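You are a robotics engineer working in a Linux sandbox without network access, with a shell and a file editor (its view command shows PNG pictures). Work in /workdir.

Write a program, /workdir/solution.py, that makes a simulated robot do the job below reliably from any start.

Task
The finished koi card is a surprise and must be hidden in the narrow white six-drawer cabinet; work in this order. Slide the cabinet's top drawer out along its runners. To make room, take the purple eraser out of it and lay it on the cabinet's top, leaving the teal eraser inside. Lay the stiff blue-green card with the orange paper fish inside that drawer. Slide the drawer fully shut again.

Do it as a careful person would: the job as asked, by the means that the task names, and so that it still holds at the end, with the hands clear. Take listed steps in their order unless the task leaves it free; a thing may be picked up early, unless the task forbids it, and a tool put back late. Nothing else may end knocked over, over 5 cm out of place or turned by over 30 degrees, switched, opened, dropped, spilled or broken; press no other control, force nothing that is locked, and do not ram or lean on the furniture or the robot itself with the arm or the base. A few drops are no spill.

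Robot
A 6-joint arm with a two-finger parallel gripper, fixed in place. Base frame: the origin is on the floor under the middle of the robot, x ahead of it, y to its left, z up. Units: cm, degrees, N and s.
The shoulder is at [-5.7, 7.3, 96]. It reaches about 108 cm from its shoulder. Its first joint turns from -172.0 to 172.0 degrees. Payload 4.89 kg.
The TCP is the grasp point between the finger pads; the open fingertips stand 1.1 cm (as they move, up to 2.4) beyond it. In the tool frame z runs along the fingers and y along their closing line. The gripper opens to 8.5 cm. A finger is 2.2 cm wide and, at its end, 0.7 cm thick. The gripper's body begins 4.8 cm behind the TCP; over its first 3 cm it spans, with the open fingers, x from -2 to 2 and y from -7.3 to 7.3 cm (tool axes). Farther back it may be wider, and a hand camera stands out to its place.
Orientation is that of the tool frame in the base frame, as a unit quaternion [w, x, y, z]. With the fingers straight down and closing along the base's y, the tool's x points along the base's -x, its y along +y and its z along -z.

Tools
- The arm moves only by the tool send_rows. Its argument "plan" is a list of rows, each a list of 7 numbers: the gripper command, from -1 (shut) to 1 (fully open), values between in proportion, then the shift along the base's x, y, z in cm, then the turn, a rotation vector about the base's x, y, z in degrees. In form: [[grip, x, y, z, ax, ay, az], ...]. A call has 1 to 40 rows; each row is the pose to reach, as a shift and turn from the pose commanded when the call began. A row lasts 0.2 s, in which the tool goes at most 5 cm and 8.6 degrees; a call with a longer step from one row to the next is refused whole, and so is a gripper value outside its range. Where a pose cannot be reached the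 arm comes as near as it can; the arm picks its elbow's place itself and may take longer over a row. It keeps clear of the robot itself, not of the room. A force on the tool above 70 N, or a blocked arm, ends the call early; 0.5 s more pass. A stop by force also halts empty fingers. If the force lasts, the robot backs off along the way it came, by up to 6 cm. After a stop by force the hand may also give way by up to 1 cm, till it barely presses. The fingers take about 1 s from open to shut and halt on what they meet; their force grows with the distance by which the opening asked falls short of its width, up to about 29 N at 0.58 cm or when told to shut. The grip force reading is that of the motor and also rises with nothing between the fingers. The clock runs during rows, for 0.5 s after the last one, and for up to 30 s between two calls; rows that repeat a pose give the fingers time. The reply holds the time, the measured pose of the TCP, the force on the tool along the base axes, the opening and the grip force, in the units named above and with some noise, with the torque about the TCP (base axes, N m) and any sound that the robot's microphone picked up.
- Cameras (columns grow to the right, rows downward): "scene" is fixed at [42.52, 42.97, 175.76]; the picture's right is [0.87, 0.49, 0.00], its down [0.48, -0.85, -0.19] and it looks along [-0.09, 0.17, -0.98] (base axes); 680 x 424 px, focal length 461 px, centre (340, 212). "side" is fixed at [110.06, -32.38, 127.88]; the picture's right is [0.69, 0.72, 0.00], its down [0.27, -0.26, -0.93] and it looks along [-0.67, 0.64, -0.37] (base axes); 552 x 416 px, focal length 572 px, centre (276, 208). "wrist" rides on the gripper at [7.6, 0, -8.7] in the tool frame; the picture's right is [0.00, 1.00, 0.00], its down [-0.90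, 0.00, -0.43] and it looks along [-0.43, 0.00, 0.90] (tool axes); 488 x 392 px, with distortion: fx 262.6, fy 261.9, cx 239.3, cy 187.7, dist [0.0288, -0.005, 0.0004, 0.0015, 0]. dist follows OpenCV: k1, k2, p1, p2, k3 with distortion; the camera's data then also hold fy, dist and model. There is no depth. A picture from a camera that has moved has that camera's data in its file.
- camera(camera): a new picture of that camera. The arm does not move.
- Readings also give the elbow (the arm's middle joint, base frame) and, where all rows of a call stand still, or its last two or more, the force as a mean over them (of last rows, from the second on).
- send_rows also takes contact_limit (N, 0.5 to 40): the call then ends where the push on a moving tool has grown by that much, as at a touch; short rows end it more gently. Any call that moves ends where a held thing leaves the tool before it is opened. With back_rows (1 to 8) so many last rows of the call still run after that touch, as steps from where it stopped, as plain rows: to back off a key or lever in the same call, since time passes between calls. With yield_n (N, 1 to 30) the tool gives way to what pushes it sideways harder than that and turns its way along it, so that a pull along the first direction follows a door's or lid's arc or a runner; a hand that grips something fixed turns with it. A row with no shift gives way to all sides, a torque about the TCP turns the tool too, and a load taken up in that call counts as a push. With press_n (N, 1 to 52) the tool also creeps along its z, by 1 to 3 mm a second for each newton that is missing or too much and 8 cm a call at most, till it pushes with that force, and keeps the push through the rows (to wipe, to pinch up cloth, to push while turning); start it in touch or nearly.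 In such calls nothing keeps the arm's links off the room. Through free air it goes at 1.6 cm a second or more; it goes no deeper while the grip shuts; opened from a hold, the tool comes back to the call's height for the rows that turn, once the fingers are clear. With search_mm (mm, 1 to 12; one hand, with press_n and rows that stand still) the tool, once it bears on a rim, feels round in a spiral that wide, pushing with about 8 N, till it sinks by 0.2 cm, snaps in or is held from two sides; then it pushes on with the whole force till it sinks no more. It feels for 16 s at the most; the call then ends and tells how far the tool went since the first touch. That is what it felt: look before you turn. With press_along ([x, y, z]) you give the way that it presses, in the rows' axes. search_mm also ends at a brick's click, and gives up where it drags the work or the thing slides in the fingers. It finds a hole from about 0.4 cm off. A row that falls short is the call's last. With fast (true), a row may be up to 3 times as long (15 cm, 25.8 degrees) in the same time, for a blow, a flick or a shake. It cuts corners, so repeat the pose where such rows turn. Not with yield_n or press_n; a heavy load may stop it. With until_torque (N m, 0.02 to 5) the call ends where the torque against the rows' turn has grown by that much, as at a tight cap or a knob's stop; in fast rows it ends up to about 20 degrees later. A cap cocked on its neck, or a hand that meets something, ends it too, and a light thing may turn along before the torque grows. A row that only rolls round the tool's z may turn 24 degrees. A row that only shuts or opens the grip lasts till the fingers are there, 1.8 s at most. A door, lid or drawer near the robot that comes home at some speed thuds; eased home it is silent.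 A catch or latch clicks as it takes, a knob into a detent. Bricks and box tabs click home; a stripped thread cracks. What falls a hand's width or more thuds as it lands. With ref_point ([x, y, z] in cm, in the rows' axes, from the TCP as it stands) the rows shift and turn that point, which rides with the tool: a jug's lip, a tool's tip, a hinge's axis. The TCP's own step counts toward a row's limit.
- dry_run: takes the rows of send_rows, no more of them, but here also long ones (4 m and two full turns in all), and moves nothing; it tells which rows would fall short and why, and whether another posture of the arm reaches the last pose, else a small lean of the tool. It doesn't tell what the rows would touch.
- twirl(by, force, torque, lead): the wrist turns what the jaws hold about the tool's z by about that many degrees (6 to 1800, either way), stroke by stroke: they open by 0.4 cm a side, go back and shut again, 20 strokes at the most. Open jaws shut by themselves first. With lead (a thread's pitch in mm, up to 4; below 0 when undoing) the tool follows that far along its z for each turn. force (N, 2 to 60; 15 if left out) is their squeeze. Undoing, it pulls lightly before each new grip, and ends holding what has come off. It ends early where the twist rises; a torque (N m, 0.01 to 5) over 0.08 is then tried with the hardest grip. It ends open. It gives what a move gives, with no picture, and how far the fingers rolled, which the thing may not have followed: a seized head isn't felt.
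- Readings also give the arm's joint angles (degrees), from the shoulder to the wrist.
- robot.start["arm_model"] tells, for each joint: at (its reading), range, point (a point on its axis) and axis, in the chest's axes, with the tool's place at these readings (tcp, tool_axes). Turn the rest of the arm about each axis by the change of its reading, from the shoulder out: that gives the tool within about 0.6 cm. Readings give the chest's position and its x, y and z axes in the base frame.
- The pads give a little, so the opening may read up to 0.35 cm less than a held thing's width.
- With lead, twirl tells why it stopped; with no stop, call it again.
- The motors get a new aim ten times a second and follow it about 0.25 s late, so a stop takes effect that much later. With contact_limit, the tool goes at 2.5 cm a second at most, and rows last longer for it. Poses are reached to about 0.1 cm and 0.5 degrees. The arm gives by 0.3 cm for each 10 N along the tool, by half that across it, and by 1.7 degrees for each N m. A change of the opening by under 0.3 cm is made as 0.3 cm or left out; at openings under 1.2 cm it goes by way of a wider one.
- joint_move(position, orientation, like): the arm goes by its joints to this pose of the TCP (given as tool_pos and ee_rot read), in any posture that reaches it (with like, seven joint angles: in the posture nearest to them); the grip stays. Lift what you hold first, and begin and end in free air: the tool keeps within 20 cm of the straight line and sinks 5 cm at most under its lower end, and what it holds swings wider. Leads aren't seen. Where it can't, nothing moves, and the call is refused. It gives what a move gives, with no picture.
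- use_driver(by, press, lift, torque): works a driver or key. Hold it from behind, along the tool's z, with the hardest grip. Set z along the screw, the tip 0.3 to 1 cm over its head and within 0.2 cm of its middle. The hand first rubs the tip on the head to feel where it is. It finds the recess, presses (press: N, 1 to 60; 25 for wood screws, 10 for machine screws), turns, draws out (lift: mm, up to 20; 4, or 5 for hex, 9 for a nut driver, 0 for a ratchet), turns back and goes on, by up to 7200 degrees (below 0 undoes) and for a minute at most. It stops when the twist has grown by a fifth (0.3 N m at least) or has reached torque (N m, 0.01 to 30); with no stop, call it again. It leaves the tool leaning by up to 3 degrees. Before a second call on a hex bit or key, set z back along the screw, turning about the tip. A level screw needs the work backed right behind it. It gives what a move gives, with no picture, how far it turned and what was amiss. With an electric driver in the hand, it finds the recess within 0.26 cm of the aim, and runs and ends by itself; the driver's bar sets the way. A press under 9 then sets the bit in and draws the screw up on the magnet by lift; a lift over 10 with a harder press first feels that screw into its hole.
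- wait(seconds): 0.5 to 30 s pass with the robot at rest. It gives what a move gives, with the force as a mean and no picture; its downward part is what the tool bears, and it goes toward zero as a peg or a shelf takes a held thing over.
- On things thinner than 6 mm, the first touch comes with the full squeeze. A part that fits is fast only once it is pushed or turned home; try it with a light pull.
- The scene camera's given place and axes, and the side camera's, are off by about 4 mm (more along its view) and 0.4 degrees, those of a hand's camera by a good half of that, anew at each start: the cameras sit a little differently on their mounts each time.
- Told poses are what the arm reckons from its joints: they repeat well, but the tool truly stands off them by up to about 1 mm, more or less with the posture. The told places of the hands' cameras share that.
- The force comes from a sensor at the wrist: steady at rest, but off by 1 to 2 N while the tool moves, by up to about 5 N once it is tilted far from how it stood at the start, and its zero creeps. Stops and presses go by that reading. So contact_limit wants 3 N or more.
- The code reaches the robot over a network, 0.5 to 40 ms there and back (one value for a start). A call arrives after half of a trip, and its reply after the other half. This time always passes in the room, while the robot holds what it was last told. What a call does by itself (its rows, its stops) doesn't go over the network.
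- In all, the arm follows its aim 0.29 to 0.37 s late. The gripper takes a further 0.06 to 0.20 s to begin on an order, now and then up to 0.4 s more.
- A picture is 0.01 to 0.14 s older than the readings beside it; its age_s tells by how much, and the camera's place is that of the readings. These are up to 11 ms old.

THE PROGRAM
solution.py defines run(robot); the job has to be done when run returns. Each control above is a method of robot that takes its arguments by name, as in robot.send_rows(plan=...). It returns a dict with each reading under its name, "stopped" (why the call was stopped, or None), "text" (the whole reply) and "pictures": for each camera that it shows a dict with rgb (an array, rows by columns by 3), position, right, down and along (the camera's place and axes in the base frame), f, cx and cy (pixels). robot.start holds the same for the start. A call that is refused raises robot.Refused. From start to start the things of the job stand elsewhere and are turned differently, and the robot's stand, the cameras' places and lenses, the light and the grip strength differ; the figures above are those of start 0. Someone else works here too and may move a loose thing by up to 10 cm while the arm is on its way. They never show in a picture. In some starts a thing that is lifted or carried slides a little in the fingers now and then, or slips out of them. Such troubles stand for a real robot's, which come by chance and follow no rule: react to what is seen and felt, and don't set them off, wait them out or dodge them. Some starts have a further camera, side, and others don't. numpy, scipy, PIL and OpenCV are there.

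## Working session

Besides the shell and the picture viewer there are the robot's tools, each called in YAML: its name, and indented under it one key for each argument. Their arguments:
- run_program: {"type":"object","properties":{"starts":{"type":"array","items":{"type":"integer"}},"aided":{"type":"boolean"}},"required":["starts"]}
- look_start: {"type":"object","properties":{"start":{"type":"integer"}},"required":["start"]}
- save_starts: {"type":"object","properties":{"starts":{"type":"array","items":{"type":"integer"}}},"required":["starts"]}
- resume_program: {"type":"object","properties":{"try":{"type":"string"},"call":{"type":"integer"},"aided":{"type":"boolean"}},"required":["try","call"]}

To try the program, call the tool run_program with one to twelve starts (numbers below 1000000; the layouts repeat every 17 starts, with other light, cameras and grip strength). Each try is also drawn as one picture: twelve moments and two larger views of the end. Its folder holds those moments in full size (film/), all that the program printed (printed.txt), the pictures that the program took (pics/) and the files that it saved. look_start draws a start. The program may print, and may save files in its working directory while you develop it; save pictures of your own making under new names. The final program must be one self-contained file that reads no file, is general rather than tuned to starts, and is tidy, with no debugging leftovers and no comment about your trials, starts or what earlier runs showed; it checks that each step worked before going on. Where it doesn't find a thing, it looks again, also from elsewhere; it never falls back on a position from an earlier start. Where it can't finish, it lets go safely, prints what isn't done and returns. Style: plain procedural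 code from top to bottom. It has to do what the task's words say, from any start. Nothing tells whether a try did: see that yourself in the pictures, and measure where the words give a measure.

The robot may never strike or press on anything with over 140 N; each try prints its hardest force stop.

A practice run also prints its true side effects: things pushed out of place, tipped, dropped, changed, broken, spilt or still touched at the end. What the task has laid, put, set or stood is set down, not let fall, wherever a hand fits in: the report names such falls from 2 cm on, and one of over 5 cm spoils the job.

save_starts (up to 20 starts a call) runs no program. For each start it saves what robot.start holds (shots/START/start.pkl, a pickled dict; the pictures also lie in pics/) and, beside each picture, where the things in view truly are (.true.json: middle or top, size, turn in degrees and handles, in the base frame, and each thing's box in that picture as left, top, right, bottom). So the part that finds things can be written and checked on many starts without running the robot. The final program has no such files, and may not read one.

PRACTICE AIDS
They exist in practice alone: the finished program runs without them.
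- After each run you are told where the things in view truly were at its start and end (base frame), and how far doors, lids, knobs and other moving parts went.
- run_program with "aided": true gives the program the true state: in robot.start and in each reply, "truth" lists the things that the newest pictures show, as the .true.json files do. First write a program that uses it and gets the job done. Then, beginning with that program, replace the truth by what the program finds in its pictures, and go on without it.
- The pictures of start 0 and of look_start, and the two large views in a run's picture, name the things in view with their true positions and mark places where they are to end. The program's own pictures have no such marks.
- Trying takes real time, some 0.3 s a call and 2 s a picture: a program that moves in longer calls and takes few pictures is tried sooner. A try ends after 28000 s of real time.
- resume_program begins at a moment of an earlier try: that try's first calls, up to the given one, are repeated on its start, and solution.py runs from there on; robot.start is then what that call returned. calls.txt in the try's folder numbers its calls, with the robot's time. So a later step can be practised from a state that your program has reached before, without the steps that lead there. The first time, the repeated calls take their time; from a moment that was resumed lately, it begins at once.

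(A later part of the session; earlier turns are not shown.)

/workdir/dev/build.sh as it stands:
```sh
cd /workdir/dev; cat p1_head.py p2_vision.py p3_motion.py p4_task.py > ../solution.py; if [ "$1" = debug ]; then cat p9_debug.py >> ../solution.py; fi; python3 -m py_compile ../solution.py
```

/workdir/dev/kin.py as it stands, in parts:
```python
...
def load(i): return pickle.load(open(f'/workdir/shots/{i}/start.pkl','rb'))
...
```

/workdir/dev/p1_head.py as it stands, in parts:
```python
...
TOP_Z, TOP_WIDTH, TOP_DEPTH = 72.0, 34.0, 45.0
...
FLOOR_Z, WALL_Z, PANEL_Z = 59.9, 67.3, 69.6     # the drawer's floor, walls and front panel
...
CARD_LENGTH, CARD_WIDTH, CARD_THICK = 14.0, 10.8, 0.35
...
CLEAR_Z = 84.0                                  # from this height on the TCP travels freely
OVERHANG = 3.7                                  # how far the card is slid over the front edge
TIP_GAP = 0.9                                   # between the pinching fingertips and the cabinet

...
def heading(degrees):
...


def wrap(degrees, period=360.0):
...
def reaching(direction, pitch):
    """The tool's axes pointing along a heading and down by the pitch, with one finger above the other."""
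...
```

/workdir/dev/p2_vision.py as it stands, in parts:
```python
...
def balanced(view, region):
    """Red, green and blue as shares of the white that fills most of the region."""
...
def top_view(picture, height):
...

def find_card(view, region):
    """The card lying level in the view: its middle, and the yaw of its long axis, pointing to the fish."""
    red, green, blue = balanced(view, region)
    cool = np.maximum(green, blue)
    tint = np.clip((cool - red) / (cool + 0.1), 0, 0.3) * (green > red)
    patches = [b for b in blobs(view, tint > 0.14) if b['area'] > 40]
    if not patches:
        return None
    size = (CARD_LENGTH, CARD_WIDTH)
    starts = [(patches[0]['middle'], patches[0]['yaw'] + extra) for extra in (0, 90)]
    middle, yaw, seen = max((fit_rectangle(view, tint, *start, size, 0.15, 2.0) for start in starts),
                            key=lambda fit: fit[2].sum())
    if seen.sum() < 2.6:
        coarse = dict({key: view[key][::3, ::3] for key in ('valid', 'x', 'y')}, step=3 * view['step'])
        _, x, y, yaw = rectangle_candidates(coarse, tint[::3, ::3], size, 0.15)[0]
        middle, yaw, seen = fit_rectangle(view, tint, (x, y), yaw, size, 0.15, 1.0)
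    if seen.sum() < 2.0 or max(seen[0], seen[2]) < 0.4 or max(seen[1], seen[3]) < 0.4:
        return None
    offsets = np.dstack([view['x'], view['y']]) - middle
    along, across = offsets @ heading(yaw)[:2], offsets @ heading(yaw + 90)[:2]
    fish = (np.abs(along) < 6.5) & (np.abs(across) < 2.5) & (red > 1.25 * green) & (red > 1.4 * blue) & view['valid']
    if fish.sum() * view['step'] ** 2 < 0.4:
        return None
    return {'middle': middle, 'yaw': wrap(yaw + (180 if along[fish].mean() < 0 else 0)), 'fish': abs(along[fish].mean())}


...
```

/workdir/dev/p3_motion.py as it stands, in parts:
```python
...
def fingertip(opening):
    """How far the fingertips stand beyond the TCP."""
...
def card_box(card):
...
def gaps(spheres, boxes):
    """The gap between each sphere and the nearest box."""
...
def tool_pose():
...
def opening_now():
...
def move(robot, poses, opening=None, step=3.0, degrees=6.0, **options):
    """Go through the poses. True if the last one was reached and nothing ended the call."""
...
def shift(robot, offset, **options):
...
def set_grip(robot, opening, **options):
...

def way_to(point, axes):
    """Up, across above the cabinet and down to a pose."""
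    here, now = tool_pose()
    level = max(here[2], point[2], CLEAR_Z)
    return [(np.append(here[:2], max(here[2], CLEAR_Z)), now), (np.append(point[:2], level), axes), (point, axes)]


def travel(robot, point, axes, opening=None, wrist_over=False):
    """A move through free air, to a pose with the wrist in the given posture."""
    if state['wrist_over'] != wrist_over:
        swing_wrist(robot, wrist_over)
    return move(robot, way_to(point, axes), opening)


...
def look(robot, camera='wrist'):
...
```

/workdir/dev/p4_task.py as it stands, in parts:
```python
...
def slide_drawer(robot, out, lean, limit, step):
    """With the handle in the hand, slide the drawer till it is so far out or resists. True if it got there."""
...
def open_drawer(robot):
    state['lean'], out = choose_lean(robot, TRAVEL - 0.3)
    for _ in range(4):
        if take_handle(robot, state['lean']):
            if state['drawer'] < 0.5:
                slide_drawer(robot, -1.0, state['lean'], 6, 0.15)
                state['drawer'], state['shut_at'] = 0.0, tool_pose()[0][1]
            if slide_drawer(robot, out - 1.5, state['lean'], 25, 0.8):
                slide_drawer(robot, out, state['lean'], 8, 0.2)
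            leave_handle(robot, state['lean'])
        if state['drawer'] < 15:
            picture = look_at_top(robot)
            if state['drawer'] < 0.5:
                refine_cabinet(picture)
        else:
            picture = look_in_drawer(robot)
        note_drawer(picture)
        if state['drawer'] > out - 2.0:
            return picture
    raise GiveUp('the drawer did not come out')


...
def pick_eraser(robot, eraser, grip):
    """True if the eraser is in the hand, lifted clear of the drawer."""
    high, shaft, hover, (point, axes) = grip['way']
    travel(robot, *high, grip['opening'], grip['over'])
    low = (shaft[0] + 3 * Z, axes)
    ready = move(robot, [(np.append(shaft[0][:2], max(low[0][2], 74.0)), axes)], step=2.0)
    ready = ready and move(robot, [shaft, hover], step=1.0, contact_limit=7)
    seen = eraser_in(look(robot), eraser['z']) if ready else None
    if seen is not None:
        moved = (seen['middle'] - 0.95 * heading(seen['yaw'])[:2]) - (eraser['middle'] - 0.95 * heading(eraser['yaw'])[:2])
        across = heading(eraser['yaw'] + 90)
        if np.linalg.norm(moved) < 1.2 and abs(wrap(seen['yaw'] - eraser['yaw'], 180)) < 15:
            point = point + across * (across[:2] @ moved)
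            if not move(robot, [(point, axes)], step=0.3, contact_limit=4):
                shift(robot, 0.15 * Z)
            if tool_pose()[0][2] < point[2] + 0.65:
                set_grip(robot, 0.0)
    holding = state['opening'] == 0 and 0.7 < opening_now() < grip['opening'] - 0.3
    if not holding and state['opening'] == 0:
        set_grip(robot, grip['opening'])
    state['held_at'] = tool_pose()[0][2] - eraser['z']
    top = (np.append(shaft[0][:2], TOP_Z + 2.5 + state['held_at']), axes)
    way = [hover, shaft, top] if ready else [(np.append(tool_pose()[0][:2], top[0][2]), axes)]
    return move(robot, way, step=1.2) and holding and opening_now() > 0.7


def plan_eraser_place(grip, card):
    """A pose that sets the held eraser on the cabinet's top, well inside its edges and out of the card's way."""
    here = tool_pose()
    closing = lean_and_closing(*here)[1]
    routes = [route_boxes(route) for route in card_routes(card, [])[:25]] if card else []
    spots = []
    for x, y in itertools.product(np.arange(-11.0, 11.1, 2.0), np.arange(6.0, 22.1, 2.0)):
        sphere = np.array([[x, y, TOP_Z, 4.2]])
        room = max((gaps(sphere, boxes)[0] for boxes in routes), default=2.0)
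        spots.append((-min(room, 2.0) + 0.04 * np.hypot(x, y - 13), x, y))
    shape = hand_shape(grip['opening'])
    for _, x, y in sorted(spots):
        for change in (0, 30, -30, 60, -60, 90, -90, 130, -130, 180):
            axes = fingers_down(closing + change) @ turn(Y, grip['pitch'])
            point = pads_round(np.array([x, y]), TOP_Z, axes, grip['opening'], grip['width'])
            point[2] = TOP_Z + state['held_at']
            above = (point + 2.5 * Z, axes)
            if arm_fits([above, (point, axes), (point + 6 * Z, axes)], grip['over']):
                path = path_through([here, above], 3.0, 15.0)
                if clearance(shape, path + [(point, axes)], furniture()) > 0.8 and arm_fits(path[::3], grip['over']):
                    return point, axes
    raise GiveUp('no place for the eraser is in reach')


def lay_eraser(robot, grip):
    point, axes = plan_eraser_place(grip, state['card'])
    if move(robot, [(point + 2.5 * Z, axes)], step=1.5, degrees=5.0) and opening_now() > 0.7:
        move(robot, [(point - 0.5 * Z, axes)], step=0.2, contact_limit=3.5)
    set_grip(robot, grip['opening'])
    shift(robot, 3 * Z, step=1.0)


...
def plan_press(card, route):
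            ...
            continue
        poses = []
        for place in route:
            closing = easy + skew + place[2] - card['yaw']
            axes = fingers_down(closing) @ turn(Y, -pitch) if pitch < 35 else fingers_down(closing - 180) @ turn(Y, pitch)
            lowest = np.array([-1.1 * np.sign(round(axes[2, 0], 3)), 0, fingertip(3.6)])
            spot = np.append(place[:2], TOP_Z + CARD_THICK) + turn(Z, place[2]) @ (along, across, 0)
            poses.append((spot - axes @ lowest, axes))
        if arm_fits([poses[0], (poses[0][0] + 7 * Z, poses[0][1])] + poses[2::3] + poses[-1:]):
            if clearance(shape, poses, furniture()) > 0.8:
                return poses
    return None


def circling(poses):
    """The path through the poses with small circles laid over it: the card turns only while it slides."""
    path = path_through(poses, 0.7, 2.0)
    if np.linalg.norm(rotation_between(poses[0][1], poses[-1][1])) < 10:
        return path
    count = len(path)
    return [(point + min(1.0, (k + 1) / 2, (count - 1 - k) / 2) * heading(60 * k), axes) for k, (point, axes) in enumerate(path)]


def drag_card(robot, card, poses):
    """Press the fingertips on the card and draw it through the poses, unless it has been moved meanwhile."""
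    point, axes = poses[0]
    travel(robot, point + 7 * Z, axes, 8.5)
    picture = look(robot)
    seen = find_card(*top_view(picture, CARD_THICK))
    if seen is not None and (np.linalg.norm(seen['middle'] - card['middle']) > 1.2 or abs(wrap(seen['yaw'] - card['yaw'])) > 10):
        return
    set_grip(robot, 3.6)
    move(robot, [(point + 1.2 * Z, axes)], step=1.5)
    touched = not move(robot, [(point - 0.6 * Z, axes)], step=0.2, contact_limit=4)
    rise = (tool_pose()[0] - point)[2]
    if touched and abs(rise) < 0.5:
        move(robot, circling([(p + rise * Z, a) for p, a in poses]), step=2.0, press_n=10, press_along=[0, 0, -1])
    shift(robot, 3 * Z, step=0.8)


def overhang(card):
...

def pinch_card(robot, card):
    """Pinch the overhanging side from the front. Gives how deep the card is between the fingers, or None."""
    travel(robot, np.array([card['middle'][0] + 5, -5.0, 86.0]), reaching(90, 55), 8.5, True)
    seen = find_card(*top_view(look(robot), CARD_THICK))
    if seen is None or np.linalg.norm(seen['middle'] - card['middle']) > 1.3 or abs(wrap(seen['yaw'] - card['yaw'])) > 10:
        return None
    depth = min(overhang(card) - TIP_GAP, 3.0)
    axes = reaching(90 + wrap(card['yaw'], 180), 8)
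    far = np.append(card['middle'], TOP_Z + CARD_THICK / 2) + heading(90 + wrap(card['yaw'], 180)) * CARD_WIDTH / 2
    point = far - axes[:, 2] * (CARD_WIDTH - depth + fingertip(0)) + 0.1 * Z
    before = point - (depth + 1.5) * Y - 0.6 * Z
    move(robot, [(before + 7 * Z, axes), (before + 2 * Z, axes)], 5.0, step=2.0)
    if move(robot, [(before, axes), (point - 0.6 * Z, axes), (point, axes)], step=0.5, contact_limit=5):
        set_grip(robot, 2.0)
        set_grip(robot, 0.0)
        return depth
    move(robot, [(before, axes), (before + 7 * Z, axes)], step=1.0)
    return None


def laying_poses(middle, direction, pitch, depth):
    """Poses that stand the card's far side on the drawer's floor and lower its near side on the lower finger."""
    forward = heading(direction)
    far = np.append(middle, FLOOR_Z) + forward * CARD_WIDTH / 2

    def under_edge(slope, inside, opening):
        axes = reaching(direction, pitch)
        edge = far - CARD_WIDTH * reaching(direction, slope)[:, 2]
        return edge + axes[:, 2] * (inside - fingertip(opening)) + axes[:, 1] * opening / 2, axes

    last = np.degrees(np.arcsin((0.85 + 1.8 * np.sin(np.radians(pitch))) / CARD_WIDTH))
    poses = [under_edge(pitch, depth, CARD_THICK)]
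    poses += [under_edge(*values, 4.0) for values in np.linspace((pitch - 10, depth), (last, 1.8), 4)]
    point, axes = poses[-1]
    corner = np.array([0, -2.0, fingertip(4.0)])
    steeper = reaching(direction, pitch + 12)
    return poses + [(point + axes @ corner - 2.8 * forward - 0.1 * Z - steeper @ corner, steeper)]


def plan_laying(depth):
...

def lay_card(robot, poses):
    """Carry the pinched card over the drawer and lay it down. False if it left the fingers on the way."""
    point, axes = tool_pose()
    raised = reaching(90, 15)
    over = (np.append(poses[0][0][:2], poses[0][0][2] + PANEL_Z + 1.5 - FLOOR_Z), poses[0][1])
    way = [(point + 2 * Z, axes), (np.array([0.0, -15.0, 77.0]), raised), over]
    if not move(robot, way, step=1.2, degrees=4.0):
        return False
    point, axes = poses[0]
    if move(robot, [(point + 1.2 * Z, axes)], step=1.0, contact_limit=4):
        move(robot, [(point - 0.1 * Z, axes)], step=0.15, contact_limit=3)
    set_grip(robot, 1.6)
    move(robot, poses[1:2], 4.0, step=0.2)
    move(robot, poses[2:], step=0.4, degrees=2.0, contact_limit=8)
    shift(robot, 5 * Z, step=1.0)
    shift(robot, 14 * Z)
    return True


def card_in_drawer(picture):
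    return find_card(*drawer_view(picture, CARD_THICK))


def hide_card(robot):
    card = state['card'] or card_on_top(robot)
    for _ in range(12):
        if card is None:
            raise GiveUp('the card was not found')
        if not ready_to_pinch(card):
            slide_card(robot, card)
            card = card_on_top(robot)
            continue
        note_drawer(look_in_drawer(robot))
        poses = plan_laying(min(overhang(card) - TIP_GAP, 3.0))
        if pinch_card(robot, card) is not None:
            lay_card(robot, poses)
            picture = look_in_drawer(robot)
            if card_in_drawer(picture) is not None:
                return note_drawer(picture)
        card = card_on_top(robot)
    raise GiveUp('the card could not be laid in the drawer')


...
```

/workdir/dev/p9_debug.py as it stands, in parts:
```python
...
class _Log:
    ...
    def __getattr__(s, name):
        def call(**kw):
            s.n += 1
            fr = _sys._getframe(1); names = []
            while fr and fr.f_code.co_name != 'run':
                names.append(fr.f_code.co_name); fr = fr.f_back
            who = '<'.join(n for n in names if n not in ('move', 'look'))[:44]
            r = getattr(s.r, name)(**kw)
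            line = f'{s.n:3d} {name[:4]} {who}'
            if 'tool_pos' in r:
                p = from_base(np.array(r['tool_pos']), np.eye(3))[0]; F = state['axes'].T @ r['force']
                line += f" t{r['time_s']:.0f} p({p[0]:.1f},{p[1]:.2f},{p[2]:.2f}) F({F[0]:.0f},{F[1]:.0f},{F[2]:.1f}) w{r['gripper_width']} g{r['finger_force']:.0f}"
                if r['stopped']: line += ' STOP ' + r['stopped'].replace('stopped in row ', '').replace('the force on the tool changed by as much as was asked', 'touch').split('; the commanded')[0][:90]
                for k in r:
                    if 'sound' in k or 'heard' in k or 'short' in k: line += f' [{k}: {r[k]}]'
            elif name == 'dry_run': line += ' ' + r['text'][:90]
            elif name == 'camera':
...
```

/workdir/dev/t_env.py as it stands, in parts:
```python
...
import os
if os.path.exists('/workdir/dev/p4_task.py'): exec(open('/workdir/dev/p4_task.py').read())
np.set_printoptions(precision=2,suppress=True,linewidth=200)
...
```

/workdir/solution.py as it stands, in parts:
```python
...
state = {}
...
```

```bash
cd /workdir; sed -n 17,92p runs/013_start26/log.txt | cut -c1-170
```

```text
 17 came look_in_drawer<open_drawer era(-3.4,-12.0,60.5,-142,t0) koi(5.0,9.8,72.2,101,t0) era(7.0,-7.6,60.5,-25,t0)
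 18 dry_ in_reach<plan_eraser_grip<take_out_eraser every row is in reach
 19 send travel<pick_eraser<take_out_eraser t64 p(-3.2,-11.62,84.01) F(0,-0,0.8) w4.64 g0
 20 send pick_eraser<take_out_eraser t66 p(-3.2,-11.69,74.02) F(-0,0,0.3) w4.64 g0
 21 send pick_eraser<take_out_eraser t71 p(-3.2,-11.70,64.31) F(0,0,0.3) w4.64 g0
 22 came pick_eraser<take_out_eraser era(-3.4,-12.0,60.5,-142,t0) koi(5.0,9.8,72.2,101,t0) era(7.0,-7.6,60.5,-25,t0)
 23 send pick_eraser<take_out_eraser t73 p(-3.2,-11.72,62.64) F(1,1,0.4) w4.64 g0
 24 send set_grip<pick_eraser<take_out_eraser t75 p(-3.2,-11.71,62.65) F(0,-0,-0.2) w2.21 g41 era(-3.5,-11.9,60.5,-141,t0)
 25 send pick_eraser<take_out_eraser t79 p(-3.2,-11.73,77.22) F(0,0,0.6) w2.21 g41 era(-3.4,-11.9,75.1,-141,t1)
 26 send lay_eraser<take_out_eraser t83 p(-9.0,12.06,77.21) F(0,1,-0.5) w2.21 g41 era(-9.4,11.8,75.0,-141,t0)
 27 send lay_eraser<take_out_eraser t87 p(-9.0,11.99,74.76) F(1,1,1.5) w2.21 g40 STOP 16: touch era(-9.4,11.8,72.6,-141,t0)
 28 send set_grip<lay_eraser<take_out_eraser t89 p(-9.0,11.99,74.76) F(1,0,0.6) w4.56 g0
 29 send shift<lay_eraser<take_out_eraser t90 p(-9.0,11.98,77.77) F(0,1,-0.5) w4.56 g0
 30 send travel<look_at_top<card_on_top<take_out_eras t96 p(-0.0,0.95,99.99) F(0,1,-0.3) w8.51 g0
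 31 came look_at_top<card_on_top<take_out_eraser era(-9.4,11.7,72.6,-141,t0) koi(5.0,9.8,72.2,101,t0) era(7.0,-7.6,60.5,-25,t0)
 32 send travel<drag_card<slide_card<hide_card t99 p(1.7,8.79,99.91) F(-0,-0,0.1) w8.51 g0
 33 came drag_card<slide_card<hide_card era(-9.4,11.7,72.6,-141,t0) koi(5.0,9.8,72.2,101,t0)
 34 send set_grip<drag_card<slide_card<hide_card t102 p(1.7,8.78,99.91) F(-0,0,0.0) w3.6 g0
 35 send drag_card<slide_card<hide_card t106 p(2.4,11.48,75.91) F(1,-0,0.3) w3.6 g0 koi(6.7,18.8,72.2,98,t0)
 36 send drag_card<slide_card<hide_card t108 p(2.4,11.48,74.64) F(1,-0,-0.3) w3.6 g0 STOP 9: touch
 37 send drag_card<slide_card<hide_card t117 p(3.1,5.33,74.44) F(2,-7,10.8) w3.65 g1 koi(7.0,19.0,72.2,100,t0)
 38 send drag_card<slide_card<hide_card t120 p(2.6,3.27,74.41) F(-5,1,10.4) w3.71 g3
 39 send shift<drag_card<slide_card<hide_card t122 p(2.8,3.15,77.01) F(-0,-0,0.0) w3.6 g0
 40 send travel<look_at_top<card_on_top<hide_card t124 p(-0.0,1.01,100.03) F(0,0,-0.1) w8.51 g0
 41 came look_at_top<card_on_top<hide_card era(-9.4,11.7,72.6,-141,t0) koi(7.0,19.0,72.2,100,t0) era(7.0,-7.6,60.5,-25,t0)
 42 send travel<drag_card<slide_card<hide_card t130 p(8.2,21.21,81.84) F(-0,-1,-0.5) w8.51 g0
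 43 came drag_card<slide_card<hide_card koi(7.0,19.0,72.2,100,t0)
 44 send set_grip<drag_card<slide_card<hide_card t133 p(8.2,21.21,81.84) F(1,-1,-0.6) w3.6 g0
 45 send drag_card<slide_card<hide_card t135 p(8.2,21.11,76.14) F(-0,-1,-0.2) w3.6 g0
 46 send drag_card<slide_card<hide_card t137 p(8.2,21.14,75.07) F(1,-1,0.8) w3.65 g0 STOP 9: touch
 47 send drag_card<slide_card<hide_card t146 p(4.6,14.90,74.96) F(3,-4,9.9) w3.71 g2 koi(4.1,12.9,72.2,131,t0)
 48 send drag_card<slide_card<hide_card t153 p(-0.1,6.93,74.92) F(-2,0,9.9) w3.71 g2 koi(0.4,5.1,72.2,164,t0)
 49 send shift<drag_card<slide_card<hide_card t155 p(0.0,6.84,77.36) F(1,0,0.2) w3.6 g0 koi(0.5,5.0,72.2,164,t0)
 50 send travel<look_at_top<card_on_top<hide_card t160 p(-0.0,1.01,100.08) F(0,0,0.1) w8.51 g0
 51 came look_at_top<card_on_top<hide_card era(-9.5,11.6,72.6,-144,t0) koi(0.5,5.0,72.2,164,t0) era(7.0,-7.6,60.5,-25,t0)
 52 send travel<drag_card<slide_card<hide_card t163 p(-2.2,6.13,81.63) F(-0,0,0.6) w8.51 g0
 53 came drag_card<slide_card<hide_card era(-9.5,11.6,72.6,-144,t0) koi(0.5,5.0,72.2,164,t0) era(7.0,-7.6,60.5,-25,t0)
 54 send set_grip<drag_card<slide_card<hide_card t166 p(-2.2,6.12,81.64) F(-0,1,0.7) w3.6 g0
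 55 send drag_card<slide_card<hide_card t168 p(-2.2,6.09,75.86) F(0,0,0.4) w3.6 g0
 56 send drag_card<slide_card<hide_card t170 p(-2.2,6.09,74.82) F(0,0,1.3) w3.6 g0 STOP 7: touch
 57 send drag_card<slide_card<hide_card t173 p(-1.1,5.55,74.75) F(-4,-2,11.0) w3.65 g1 koi(1.6,5.3,72.2,179,t0)
 58 send shift<drag_card<slide_card<hide_card t175 p(-1.0,5.52,77.22) F(0,0,0.3) w3.6 g0
 59 send travel<look_at_top<card_on_top<hide_card t178 p(-0.0,1.00,99.95) F(-0,0,0.1) w8.51 g0
 60 came look_at_top<card_on_top<hide_card era(-9.5,11.6,72.6,-144,t0) koi(1.6,5.3,72.2,179,t0) era(7.0,-7.6,60.5,-25,t0)
 61 send travel<drag_card<slide_card<hide_card t181 p(-1.2,7.04,81.69) F(-0,-0,0.3) w8.51 g0
 62 came drag_card<slide_card<hide_card era(-9.5,11.6,72.6,-144,t0) koi(1.6,5.3,72.2,179,t0) era(7.0,-7.6,60.5,-25,t0)
 63 send set_grip<drag_card<slide_card<hide_card t184 p(-1.2,7.03,81.70) F(0,-0,0.2) w3.55 g0
 64 send drag_card<slide_card<hide_card t185 p(-1.2,7.04,75.84) F(0,0,0.7) w3.55 g0
 65 send drag_card<slide_card<hide_card t188 p(-1.1,7.04,74.80) F(1,1,1.1) w3.55 g0 STOP 9: touch
 66 send drag_card<slide_card<hide_card t190 p(-1.3,3.32,74.76) F(0,4,9.2) w3.6 g2 koi(1.6,1.7,72.2,-179,t0)
 67 send shift<drag_card<slide_card<hide_card t192 p(-1.3,3.12,77.23) F(1,0,-0.2) w3.55 g0
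 68 send travel<look_at_top<card_on_top<hide_card t195 p(0.0,1.00,99.98) F(-0,0,-0.7) w8.51 g0
 69 came look_at_top<card_on_top<hide_card era(-9.5,11.6,72.6,-144,t0) koi(1.6,1.6,72.2,-179,t0) era(7.0,-7.6,60.5,-25,t0)
 70 send travel<look_in_drawer<hide_card t198 p(-0.0,-20.99,94.00) F(-0,0,0.7) w8.51 g0
 71 came look_in_drawer<hide_card era(-9.5,11.6,72.6,-144,t0) koi(1.6,1.6,72.2,-179,t0) era(7.0,-7.6,60.5,-25,t0)
 72 send swing_wrist<travel<pinch_card<hide_card t203 p(-0.0,-13.97,98.04) F(1,-0,-0.4) w8.51 g0
 73 join swing_wrist<travel<pinch_card<hide_card t205 p(-18.3,-13.45,106.77) F(0,-2,1.1) w8.51 g0
 74 join swing_wrist<travel<pinch_card<hide_card t208 p(0.0,-14.01,97.98) F(1,-2,-0.5) w8.51 g0
 75 send travel<pinch_card<hide_card t211 p(6.8,-4.95,86.00) F(0,-1,-0.8) w8.51 g0
 76 came pinch_card<hide_card era(-9.5,11.6,72.6,-144,t0) koi(1.6,1.6,72.2,-179,t0) era(7.0,-7.6,60.5,-25,t0)
 77 send pinch_card<hide_card t214 p(1.8,-7.45,75.13) F(1,-3,-0.5) w5.04 g0
 78 send pinch_card<hide_card t218 p(1.8,-3.25,73.78) F(-0,-3,-0.8) w5.04 g0
 79 send set_grip<pinch_card<hide_card t220 p(1.8,-3.25,73.78) F(0,-3,-0.9) w2.03 g0
 80 send set_grip<pinch_card<hide_card t222 p(1.8,-3.24,73.80) F(-0,-3,0.1) w0.35 g37 koi(1.6,1.8,72.9,-179,t8)
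 81 send lay_card<hide_card t231 p(1.8,-19.79,77.93) F(-0,-1,-1.8) w0.35 g36 koi(3.8,-17.3,74.0,131,t51)
 82 send lay_card<hide_card t236 p(3.1,-23.18,78.63) F(-1,-1,-0.8) w0.35 g36 koi(6.4,-23.4,74.9,89,t45)
 83 send lay_card<hide_card t241 p(3.1,-23.14,68.71) F(-1,-1,0.4) w0.35 g37 koi(6.4,-23.3,65.0,90,t45)
 84 send lay_card<hide_card t244 p(3.1,-23.22,67.54) F(-0,-1,-0.7) w0.35 g36 STOP 11: touch koi(6.4,-23.4,63.8,90,t45)
 85 send set_grip<lay_card<hide_card t245 p(3.1,-23.22,67.54) F(-0,-1,-0.7) w1.6 g0
 86 send lay_card<hide_card t247 p(3.3,-23.17,67.20) F(-1,-1,-0.1) w4.0 g0 koi(6.1,-23.4,63.0,90,t33)
 87 send lay_card<hide_card t252 p(-1.2,-23.32,63.68) F(-0,-1,0.0) w4.0 g0 koi(5.5,-23.4,60.1,90,t0)
 88 send shift<lay_card<hide_card t254 p(-1.2,-23.33,68.63) F(-1,-1,-0.8) w4.0 g0
 89 send shift<lay_card<hide_card t256 p(-1.2,-23.32,82.67) F(-0,-1,-0.5) w4.0 g0
 90 send swing_wrist<travel<look_in_drawer<hide_card t262 p(-0.1,-13.98,97.93) F(0,-2,-1.4) w4.0 g0
 91 join swing_wrist<travel<look_in_drawer<hide_card t265 p(-18.4,-13.47,106.75) F(1,-2,1.9) w4.0 g0
 92 join swing_wrist<travel<look_in_drawer<hide_card t267 p(0.0,-14.00,97.95) F(-0,0,-0.2) w4.0 g0
```

```bash
cd /workdir; python3 - <<'E'
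p='dev/p9_debug.py'; s=open(p).read()
s=s.replace('''                for k in r:''','''                if name == 'send_rows':
                    want = np.array(state['reading']['tool_pos']) + kw['plan'][-1][1:4]
                    if not r['stopped'] and np.linalg.norm(want - r['tool_pos']) > 1.0 and 'press_n' not in kw:
                        line += f" SHORT rows {len(kw['plan'])} {r['joint angles']} " + r['text'][-400:].replace('\\n', ' | ')
                for k in r:''')
open(p,'w').write(s)
E
bash dev/build.sh debug; sed -n 30,36p runs/013_start26/calls.txt; cat > /tmp/a.py <<'E'
import pickle,sys,numpy as np,glob
np.set_printoptions(precision=1,suppress=True,linewidth=170)
exec(open('/workdir/solution.py').read())
st=pickle.load(open('/workdir/runs/013_start26/c33.pkl','rb'))['state']
print(st['reading']['text'])
E
python3 /tmp/a.py
```

```text
30 96.5 s send_rows
31 96.5 s camera
32 99.2 s send_rows
33 99.2 s camera
34 101.6 s send_rows
35 106.0 s send_rows
36 108.3 s send_rows
time_s: 99.2
tool_pos: [33.8, 83.35, 99.91]
ee_rot: [0.002, -0.411, 0.911, 0.002]
force: [-0.4, -0.1, 0.1]
moment: [0.01, -0.05, 0.0]
gripper_width: 8.51
finger_force: 0.0
joint angles: [62.8, 68.3, 0.0, 3.4, 72.0, 89.9, 14.2]
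elbow: [23.4, 35.4, 111.71]
out of reach, approached as far as the arm can: row 9 (row 9: joint 3 at its end (1 is at the shoulder); short by 0.7 cm and 3.0 degrees)
joints allow a turn about the tool's z of: [160.0, -180.0]
chest position: [-0.01, 0.01, 95.98]
chest axes: [[1.0, 0.0, 0.0], [0.0, 1.0, 0.0], [0.0, 0.0, 1.0]]
```

```bash
cd /workdir; python3 - <<'E'
p='dev/p3_motion.py'; s=open(p).read()
s=s.replace('''    level = max(here[2], point[2], CLEAR_Z)
    return [(np.append(here[:2], max(here[2], CLEAR_Z)), now), (np.append(point[:2], level), axes), (point, axes)]
''','''    return [(raised(here), now), (raised(point), axes), (point, axes)]
''')
s=s.replace('''def way_to(point, axes):''','''def raised(point):
    return np.append(point[:2], max(point[2], CLEAR_Z))


def way_to(point, axes):''')
s=s.replace('''    return move(robot, way_to(point, axes), opening)
''','''    way = way_to(point, axes)
    if move(robot, way, opening):
        return True
    return not state['reading']['stopped'] and move(robot, [(raised(tool_pose()[0]) * [1, 1, 0] + CLEAR_Z * Z, tool_pose()[1])] + way[1:])
''')
open(p,'w').write(s)
p='dev/p1_head.py'; s=open(p).read()
s=s.replace('OVERHANG = 3.7 ','OVERHANG = 4.0 ').replace('TIP_GAP = 0.9 ','TIP_GAP = 0.8 ')
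open(p,'w').write(s)
p='dev/p4_task.py'; s=open(p).read()
s=s.replace('''            if slide_drawer(robot, out - 1.5, state['lean'], 25, 0.8):
                slide_drawer(robot, out, state['lean'], 8, 0.2)
''','''            if slide_drawer(robot, out - 1.5, state['lean'], 25, 0.8):
                if not slide_drawer(robot, out, state['lean'], 10, 0.2) and state['drawer'] < out - 0.6:
                    slide_drawer(robot, out, state['lean'], 14, 0.2)
''')
s=s.replace("(poses[0][0] + 7 * Z, poses[0][1])] + poses[2::3]","(raised(poses[0][0]), poses[0][1])] + poses[2::3]")
s=s.replace('''    travel(robot, point + 7 * Z, axes, 8.5)
    picture = look(robot)
    seen = find_card(*top_view(picture, CARD_THICK))
    if seen is not None and (np.linalg.norm(seen['middle'] - card['middle']) > 1.2 or abs(wrap(seen['yaw'] - card['yaw'])) > 10):
        return
    set_grip(robot, 3.6)
''','''    if not travel(robot, point + 5 * Z, axes, 8.5) or not still_there(card, look(robot)):
        return
    set_grip(robot, 3.6)
''')
s=s.replace('''def circling(poses):''','''def still_there(card, picture):
    """Whether a close picture shows the card's colour where the card was, and nowhere else on the cabinet."""
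    view, on_top = top_view(picture, CARD_THICK)
    seen = find_card(view, on_top)
    if seen is not None:
        return np.linalg.norm(seen['middle'] - card['middle']) < 1.2 and abs(wrap(seen['yaw'] - card['yaw'])) < 10
    tinted = (card_tint(view, on_top) > 0.14) & view['valid'] & on_top
    places = np.column_stack([view['x'][tinted], view['y'][tinted], np.full(tinted.sum(), TOP_Z), np.zeros(tinted.sum())])
    return tinted.sum() * view['step'] ** 2 > 20 and np.mean(gaps(places, [card_box(card)]) < 1.0) > 0.97


def circling(poses):''')
a=s.index('def pinch_card'); b=s.index('def laying_poses')
s=s[:a]+'''def pinch_depth(card):
    return min(overhang(card) - TIP_GAP, 3.2)


def holds_card():
    return state['opening'] == 0 and 0.12 < opening_now() < 0.9


def pinch_card(robot, card):
    """Pinch the overhanging side from the front. True if the card is between the fingers."""
    travel(robot, np.array([card['middle'][0] + 5, -5.0, 86.0]), reaching(90, 55), 8.5, True)
    if not still_there(card, look(robot)):
        return False
    direction, depth = 90 + wrap(card['yaw'], 180), pinch_depth(card)
    axes = reaching(direction, 8)
    far = np.append(card['middle'], TOP_Z + CARD_THICK / 2) + heading(direction) * CARD_WIDTH / 2
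    point = far - axes[:, 2] * (CARD_WIDTH - depth + fingertip(0)) + 0.1 * Z
    before = point - (depth + 1.5) * Y - 0.6 * Z
    move(robot, [(before + 7 * Z, axes), (before + 2 * Z, axes)], 5.0, step=2.0)
    if move(robot, [(before, axes), (point - 0.6 * Z, axes), (point, axes)], step=0.5, contact_limit=5):
        set_grip(robot, 2.0)
        set_grip(robot, 0.0)
        if holds_card():
            return True
        set_grip(robot, 5.0)
    move(robot, [(before, axes), (before + 7 * Z, axes)], step=1.0)
    return False


'''+s[b:]
a=s.index('def lay_card'); b=s.index('def card_in_drawer')
s=s[:a]+'''def lay_card(robot, poses):
    """Carry the pinched card along the drawer's middle, lower it and let go. Ends early if it leaves the fingers."""
    start, level = tool_pose()
    point, axes = poses[0]
    central = point - X * (point + 7.0 * axes[:, 2])[0]
    way = [(start + 2 * Z, level), (np.array([0.0, -15.0, 77.0]), reaching(90, 15)),
           (central + (PANEL_Z + 1.5 - FLOOR_Z) * Z, axes)]
    if move(robot, way, step=1.2, degrees=4.0) and holds_card():
        if move(robot, [(central + 4.5 * Z, axes), (point + 1.6 * Z, axes)], step=0.8, contact_limit=5):
            move(robot, [(point - 0.8 * Z, axes)], step=0.15, contact_limit=3)
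    rise = (tool_pose()[0] - point)[2]
    if holds_card() and rise < 2.0:
        farther = np.clip(rise, -0.5, 1.0) * axes[:, 2] * [1, 1, 0] / -axes[2, 2]
        poses = [(p + farther, a) for p, a in poses]
        set_grip(robot, 1.6)
        move(robot, poses[1:2], 4.0, step=0.2)
        move(robot, poses[2:], step=0.4, degrees=2.0, contact_limit=8)
        shift(robot, 5 * Z, step=1.0)


'''+s[b:]
s=s.replace('''        poses = plan_laying(min(overhang(card) - TIP_GAP, 3.0))
        if pinch_card(robot, card) is not None:
''','''        poses = plan_laying(pinch_depth(card))
        if pinch_card(robot, card):
''')
s=s.replace("TOP_Z + 2.5 + state['held_at']","TOP_Z + 1.8 + state['held_at']").replace("above = (point + 2.5 * Z, axes)","above = (point + 1.8 * Z, axes)").replace("if move(robot, [(point + 2.5 * Z, axes)], step=1.5, degrees=5.0)","if move(robot, [(point + 1.8 * Z, axes)], step=1.5, degrees=5.0)")
open(p,'w').write(s)
p='dev/p2_vision.py'; s=open(p).read()
s=s.replace('''def find_card(view, region):
    """The card lying level in the view: its middle, and the yaw of its long axis, pointing to the fish."""
    red, green, blue = balanced(view, region)
    cool = np.maximum(green, blue)
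    tint = np.clip((cool - red) / (cool + 0.1), 0, 0.3) * (green > red)
''','''def card_tint(view, region):
    """How blue-green each place is."""
    red, green, blue = balanced(view, region)
    cool = np.maximum(green, blue)
    return np.clip((cool - red) / (cool + 0.1), 0, 0.3) * (green > red)


def find_card(view, region):
    """The card lying level in the view: its middle, and the yaw of its long axis, pointing to the fish."""
    tint = card_tint(view, region)
''')
s=s.replace('''    offsets = np.dstack([view['x'], view['y']]) - middle
''','''    red, green, blue = balanced(view, region)
    offsets = np.dstack([view['x'], view['y']]) - middle
''')
open(p,'w').write(s)
E
bash dev/build.sh debug; cat > /tmp/a.py <<'E'
import pickle,sys,numpy as np,glob
np.set_printoptions(precision=1,suppress=True,linewidth=170)
exec(open('/workdir/solution.py').read())
for d in sorted(glob.glob('/workdir/runs/01[023]*')):
    out=[]
    for l in open(d+'/log.txt'):
        w=l.split()
        if w[1]=='came' and w[2].startswith(('drag_card','pinch_card')):
            c=pickle.load(open(f'{d}/c{w[0]}.pkl','rb')); state.clear(); state.update(c['state'])
            view,on=top_view(c['pic'],.35); seen=find_card(view,on); card=state['card']
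            tinted = (card_tint(view, on) > 0.14) & view['valid'] & on
            places = np.column_stack([view['x'][tinted], view['y'][tinted], np.full(tinted.sum(), TOP_Z), np.zeros(tinted.sum())])
            out.append(f"{w[2][0]}:{'None' if seen is None else seen['middle']-card['middle']} {tinted.sum()*.0144:.0f} {np.mean(gaps(places, [card_box(card)]) < 1.0):.2f}")
    print(d[14:],' '.join(out))
E
python3 /tmp/a.py
```

```text
010_start0 d:[-0.   0.1] 138 1.00 d:[0.1 0.1] 145 1.00 p:[0.1 0.4] 103 1.00
010_start11 d:[-0.1 -0.2] 144 1.00 d:[-0.1  0.1] 149 1.00
010_start12 d:[-0.  0.] 137 1.00 d:[-0.1  0.1] 137 1.00 p:[ 0.3 -0.2] 92 1.00
010_start2 d:[ 0.1 -0. ] 135 1.00 d:[0. 0.] 144 1.00 p:[ 0.1 -0.1] 93 1.00
010_start4 d:[0.  0.2] 143 1.00 d:[-0.   0.2] 145 0.99 d:[-0.1  0.1] 144 1.00 p:[0.2 0.2] 99 1.00
010_start6 
012_start11 d:[-0.1 -0.2] 144 1.00 d:[-0.1  0.1] 149 1.00 p:[-0.2 -0.2] 96 1.00
012_start3 d:[0.  0.1] 148 1.00 d:[-0.  0.] 147 1.00 p:[0.  0.2] 100 1.00
012_start5 d:[-0.3 -0.1] 150 1.00 d:[-0.1  0.1] 153 1.00 p:[-0.7  0.2] 97 1.00
012_start6 d:[-0.1  0. ] 148 1.00 d:[-0.1 -0. ] 149 1.00 p:[-0.3 -0.2] 94 1.00
012_start7 d:[-0.2 -0. ] 155 1.00 d:[-0. -0.] 157 1.00 p:[-0.2 -0. ] 96 1.00
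013_start25 d:[-0. -0.] 148 1.00 d:[ 0. -0.] 147 1.00 p:[-0.2  0.1] 99 1.00
013_start26 d:[-0.  0.] 147 1.00 d:[0.1 0.2] 123 1.00 d:[-0.1  0. ] 137 1.00 d:[-0.1  0. ] 145 1.00 p:[ 0.3 -0.1] 92 1.00
013_start27 d:[-0.2 -0.1] 145 1.00 d:[-0.1 -0. ] 144 1.00 p:[-0.3 -0.4] 89 1.00
013_start3 d:[-0.   0.1] 147 1.00 d:[-0.  0.] 147 1.00 p:[0.1 0.2] 99 1.00
013_start30 d:[-0.3  0.1] 143 1.00 d:[-0.1  0. ] 146 1.00 p:[-0.5  0.2] 97 1.00
013_start31 d:[-0.  -0.2] 150 1.00 d:[-0.1 -0.1] 149 1.00 p:[-0.  -0.1] 97 1.00
013_start32 d:[ 0. -0.] 148 1.00 d:[0. 0.] 147 1.00 p:[ 0.4 -0.4] 93 1.00
013_start33 d:[-0.1  0.1] 136 1.00 d:[-0.1  0.1] 140 1.00 p:[-0.3  0.2] 97 1.00
```

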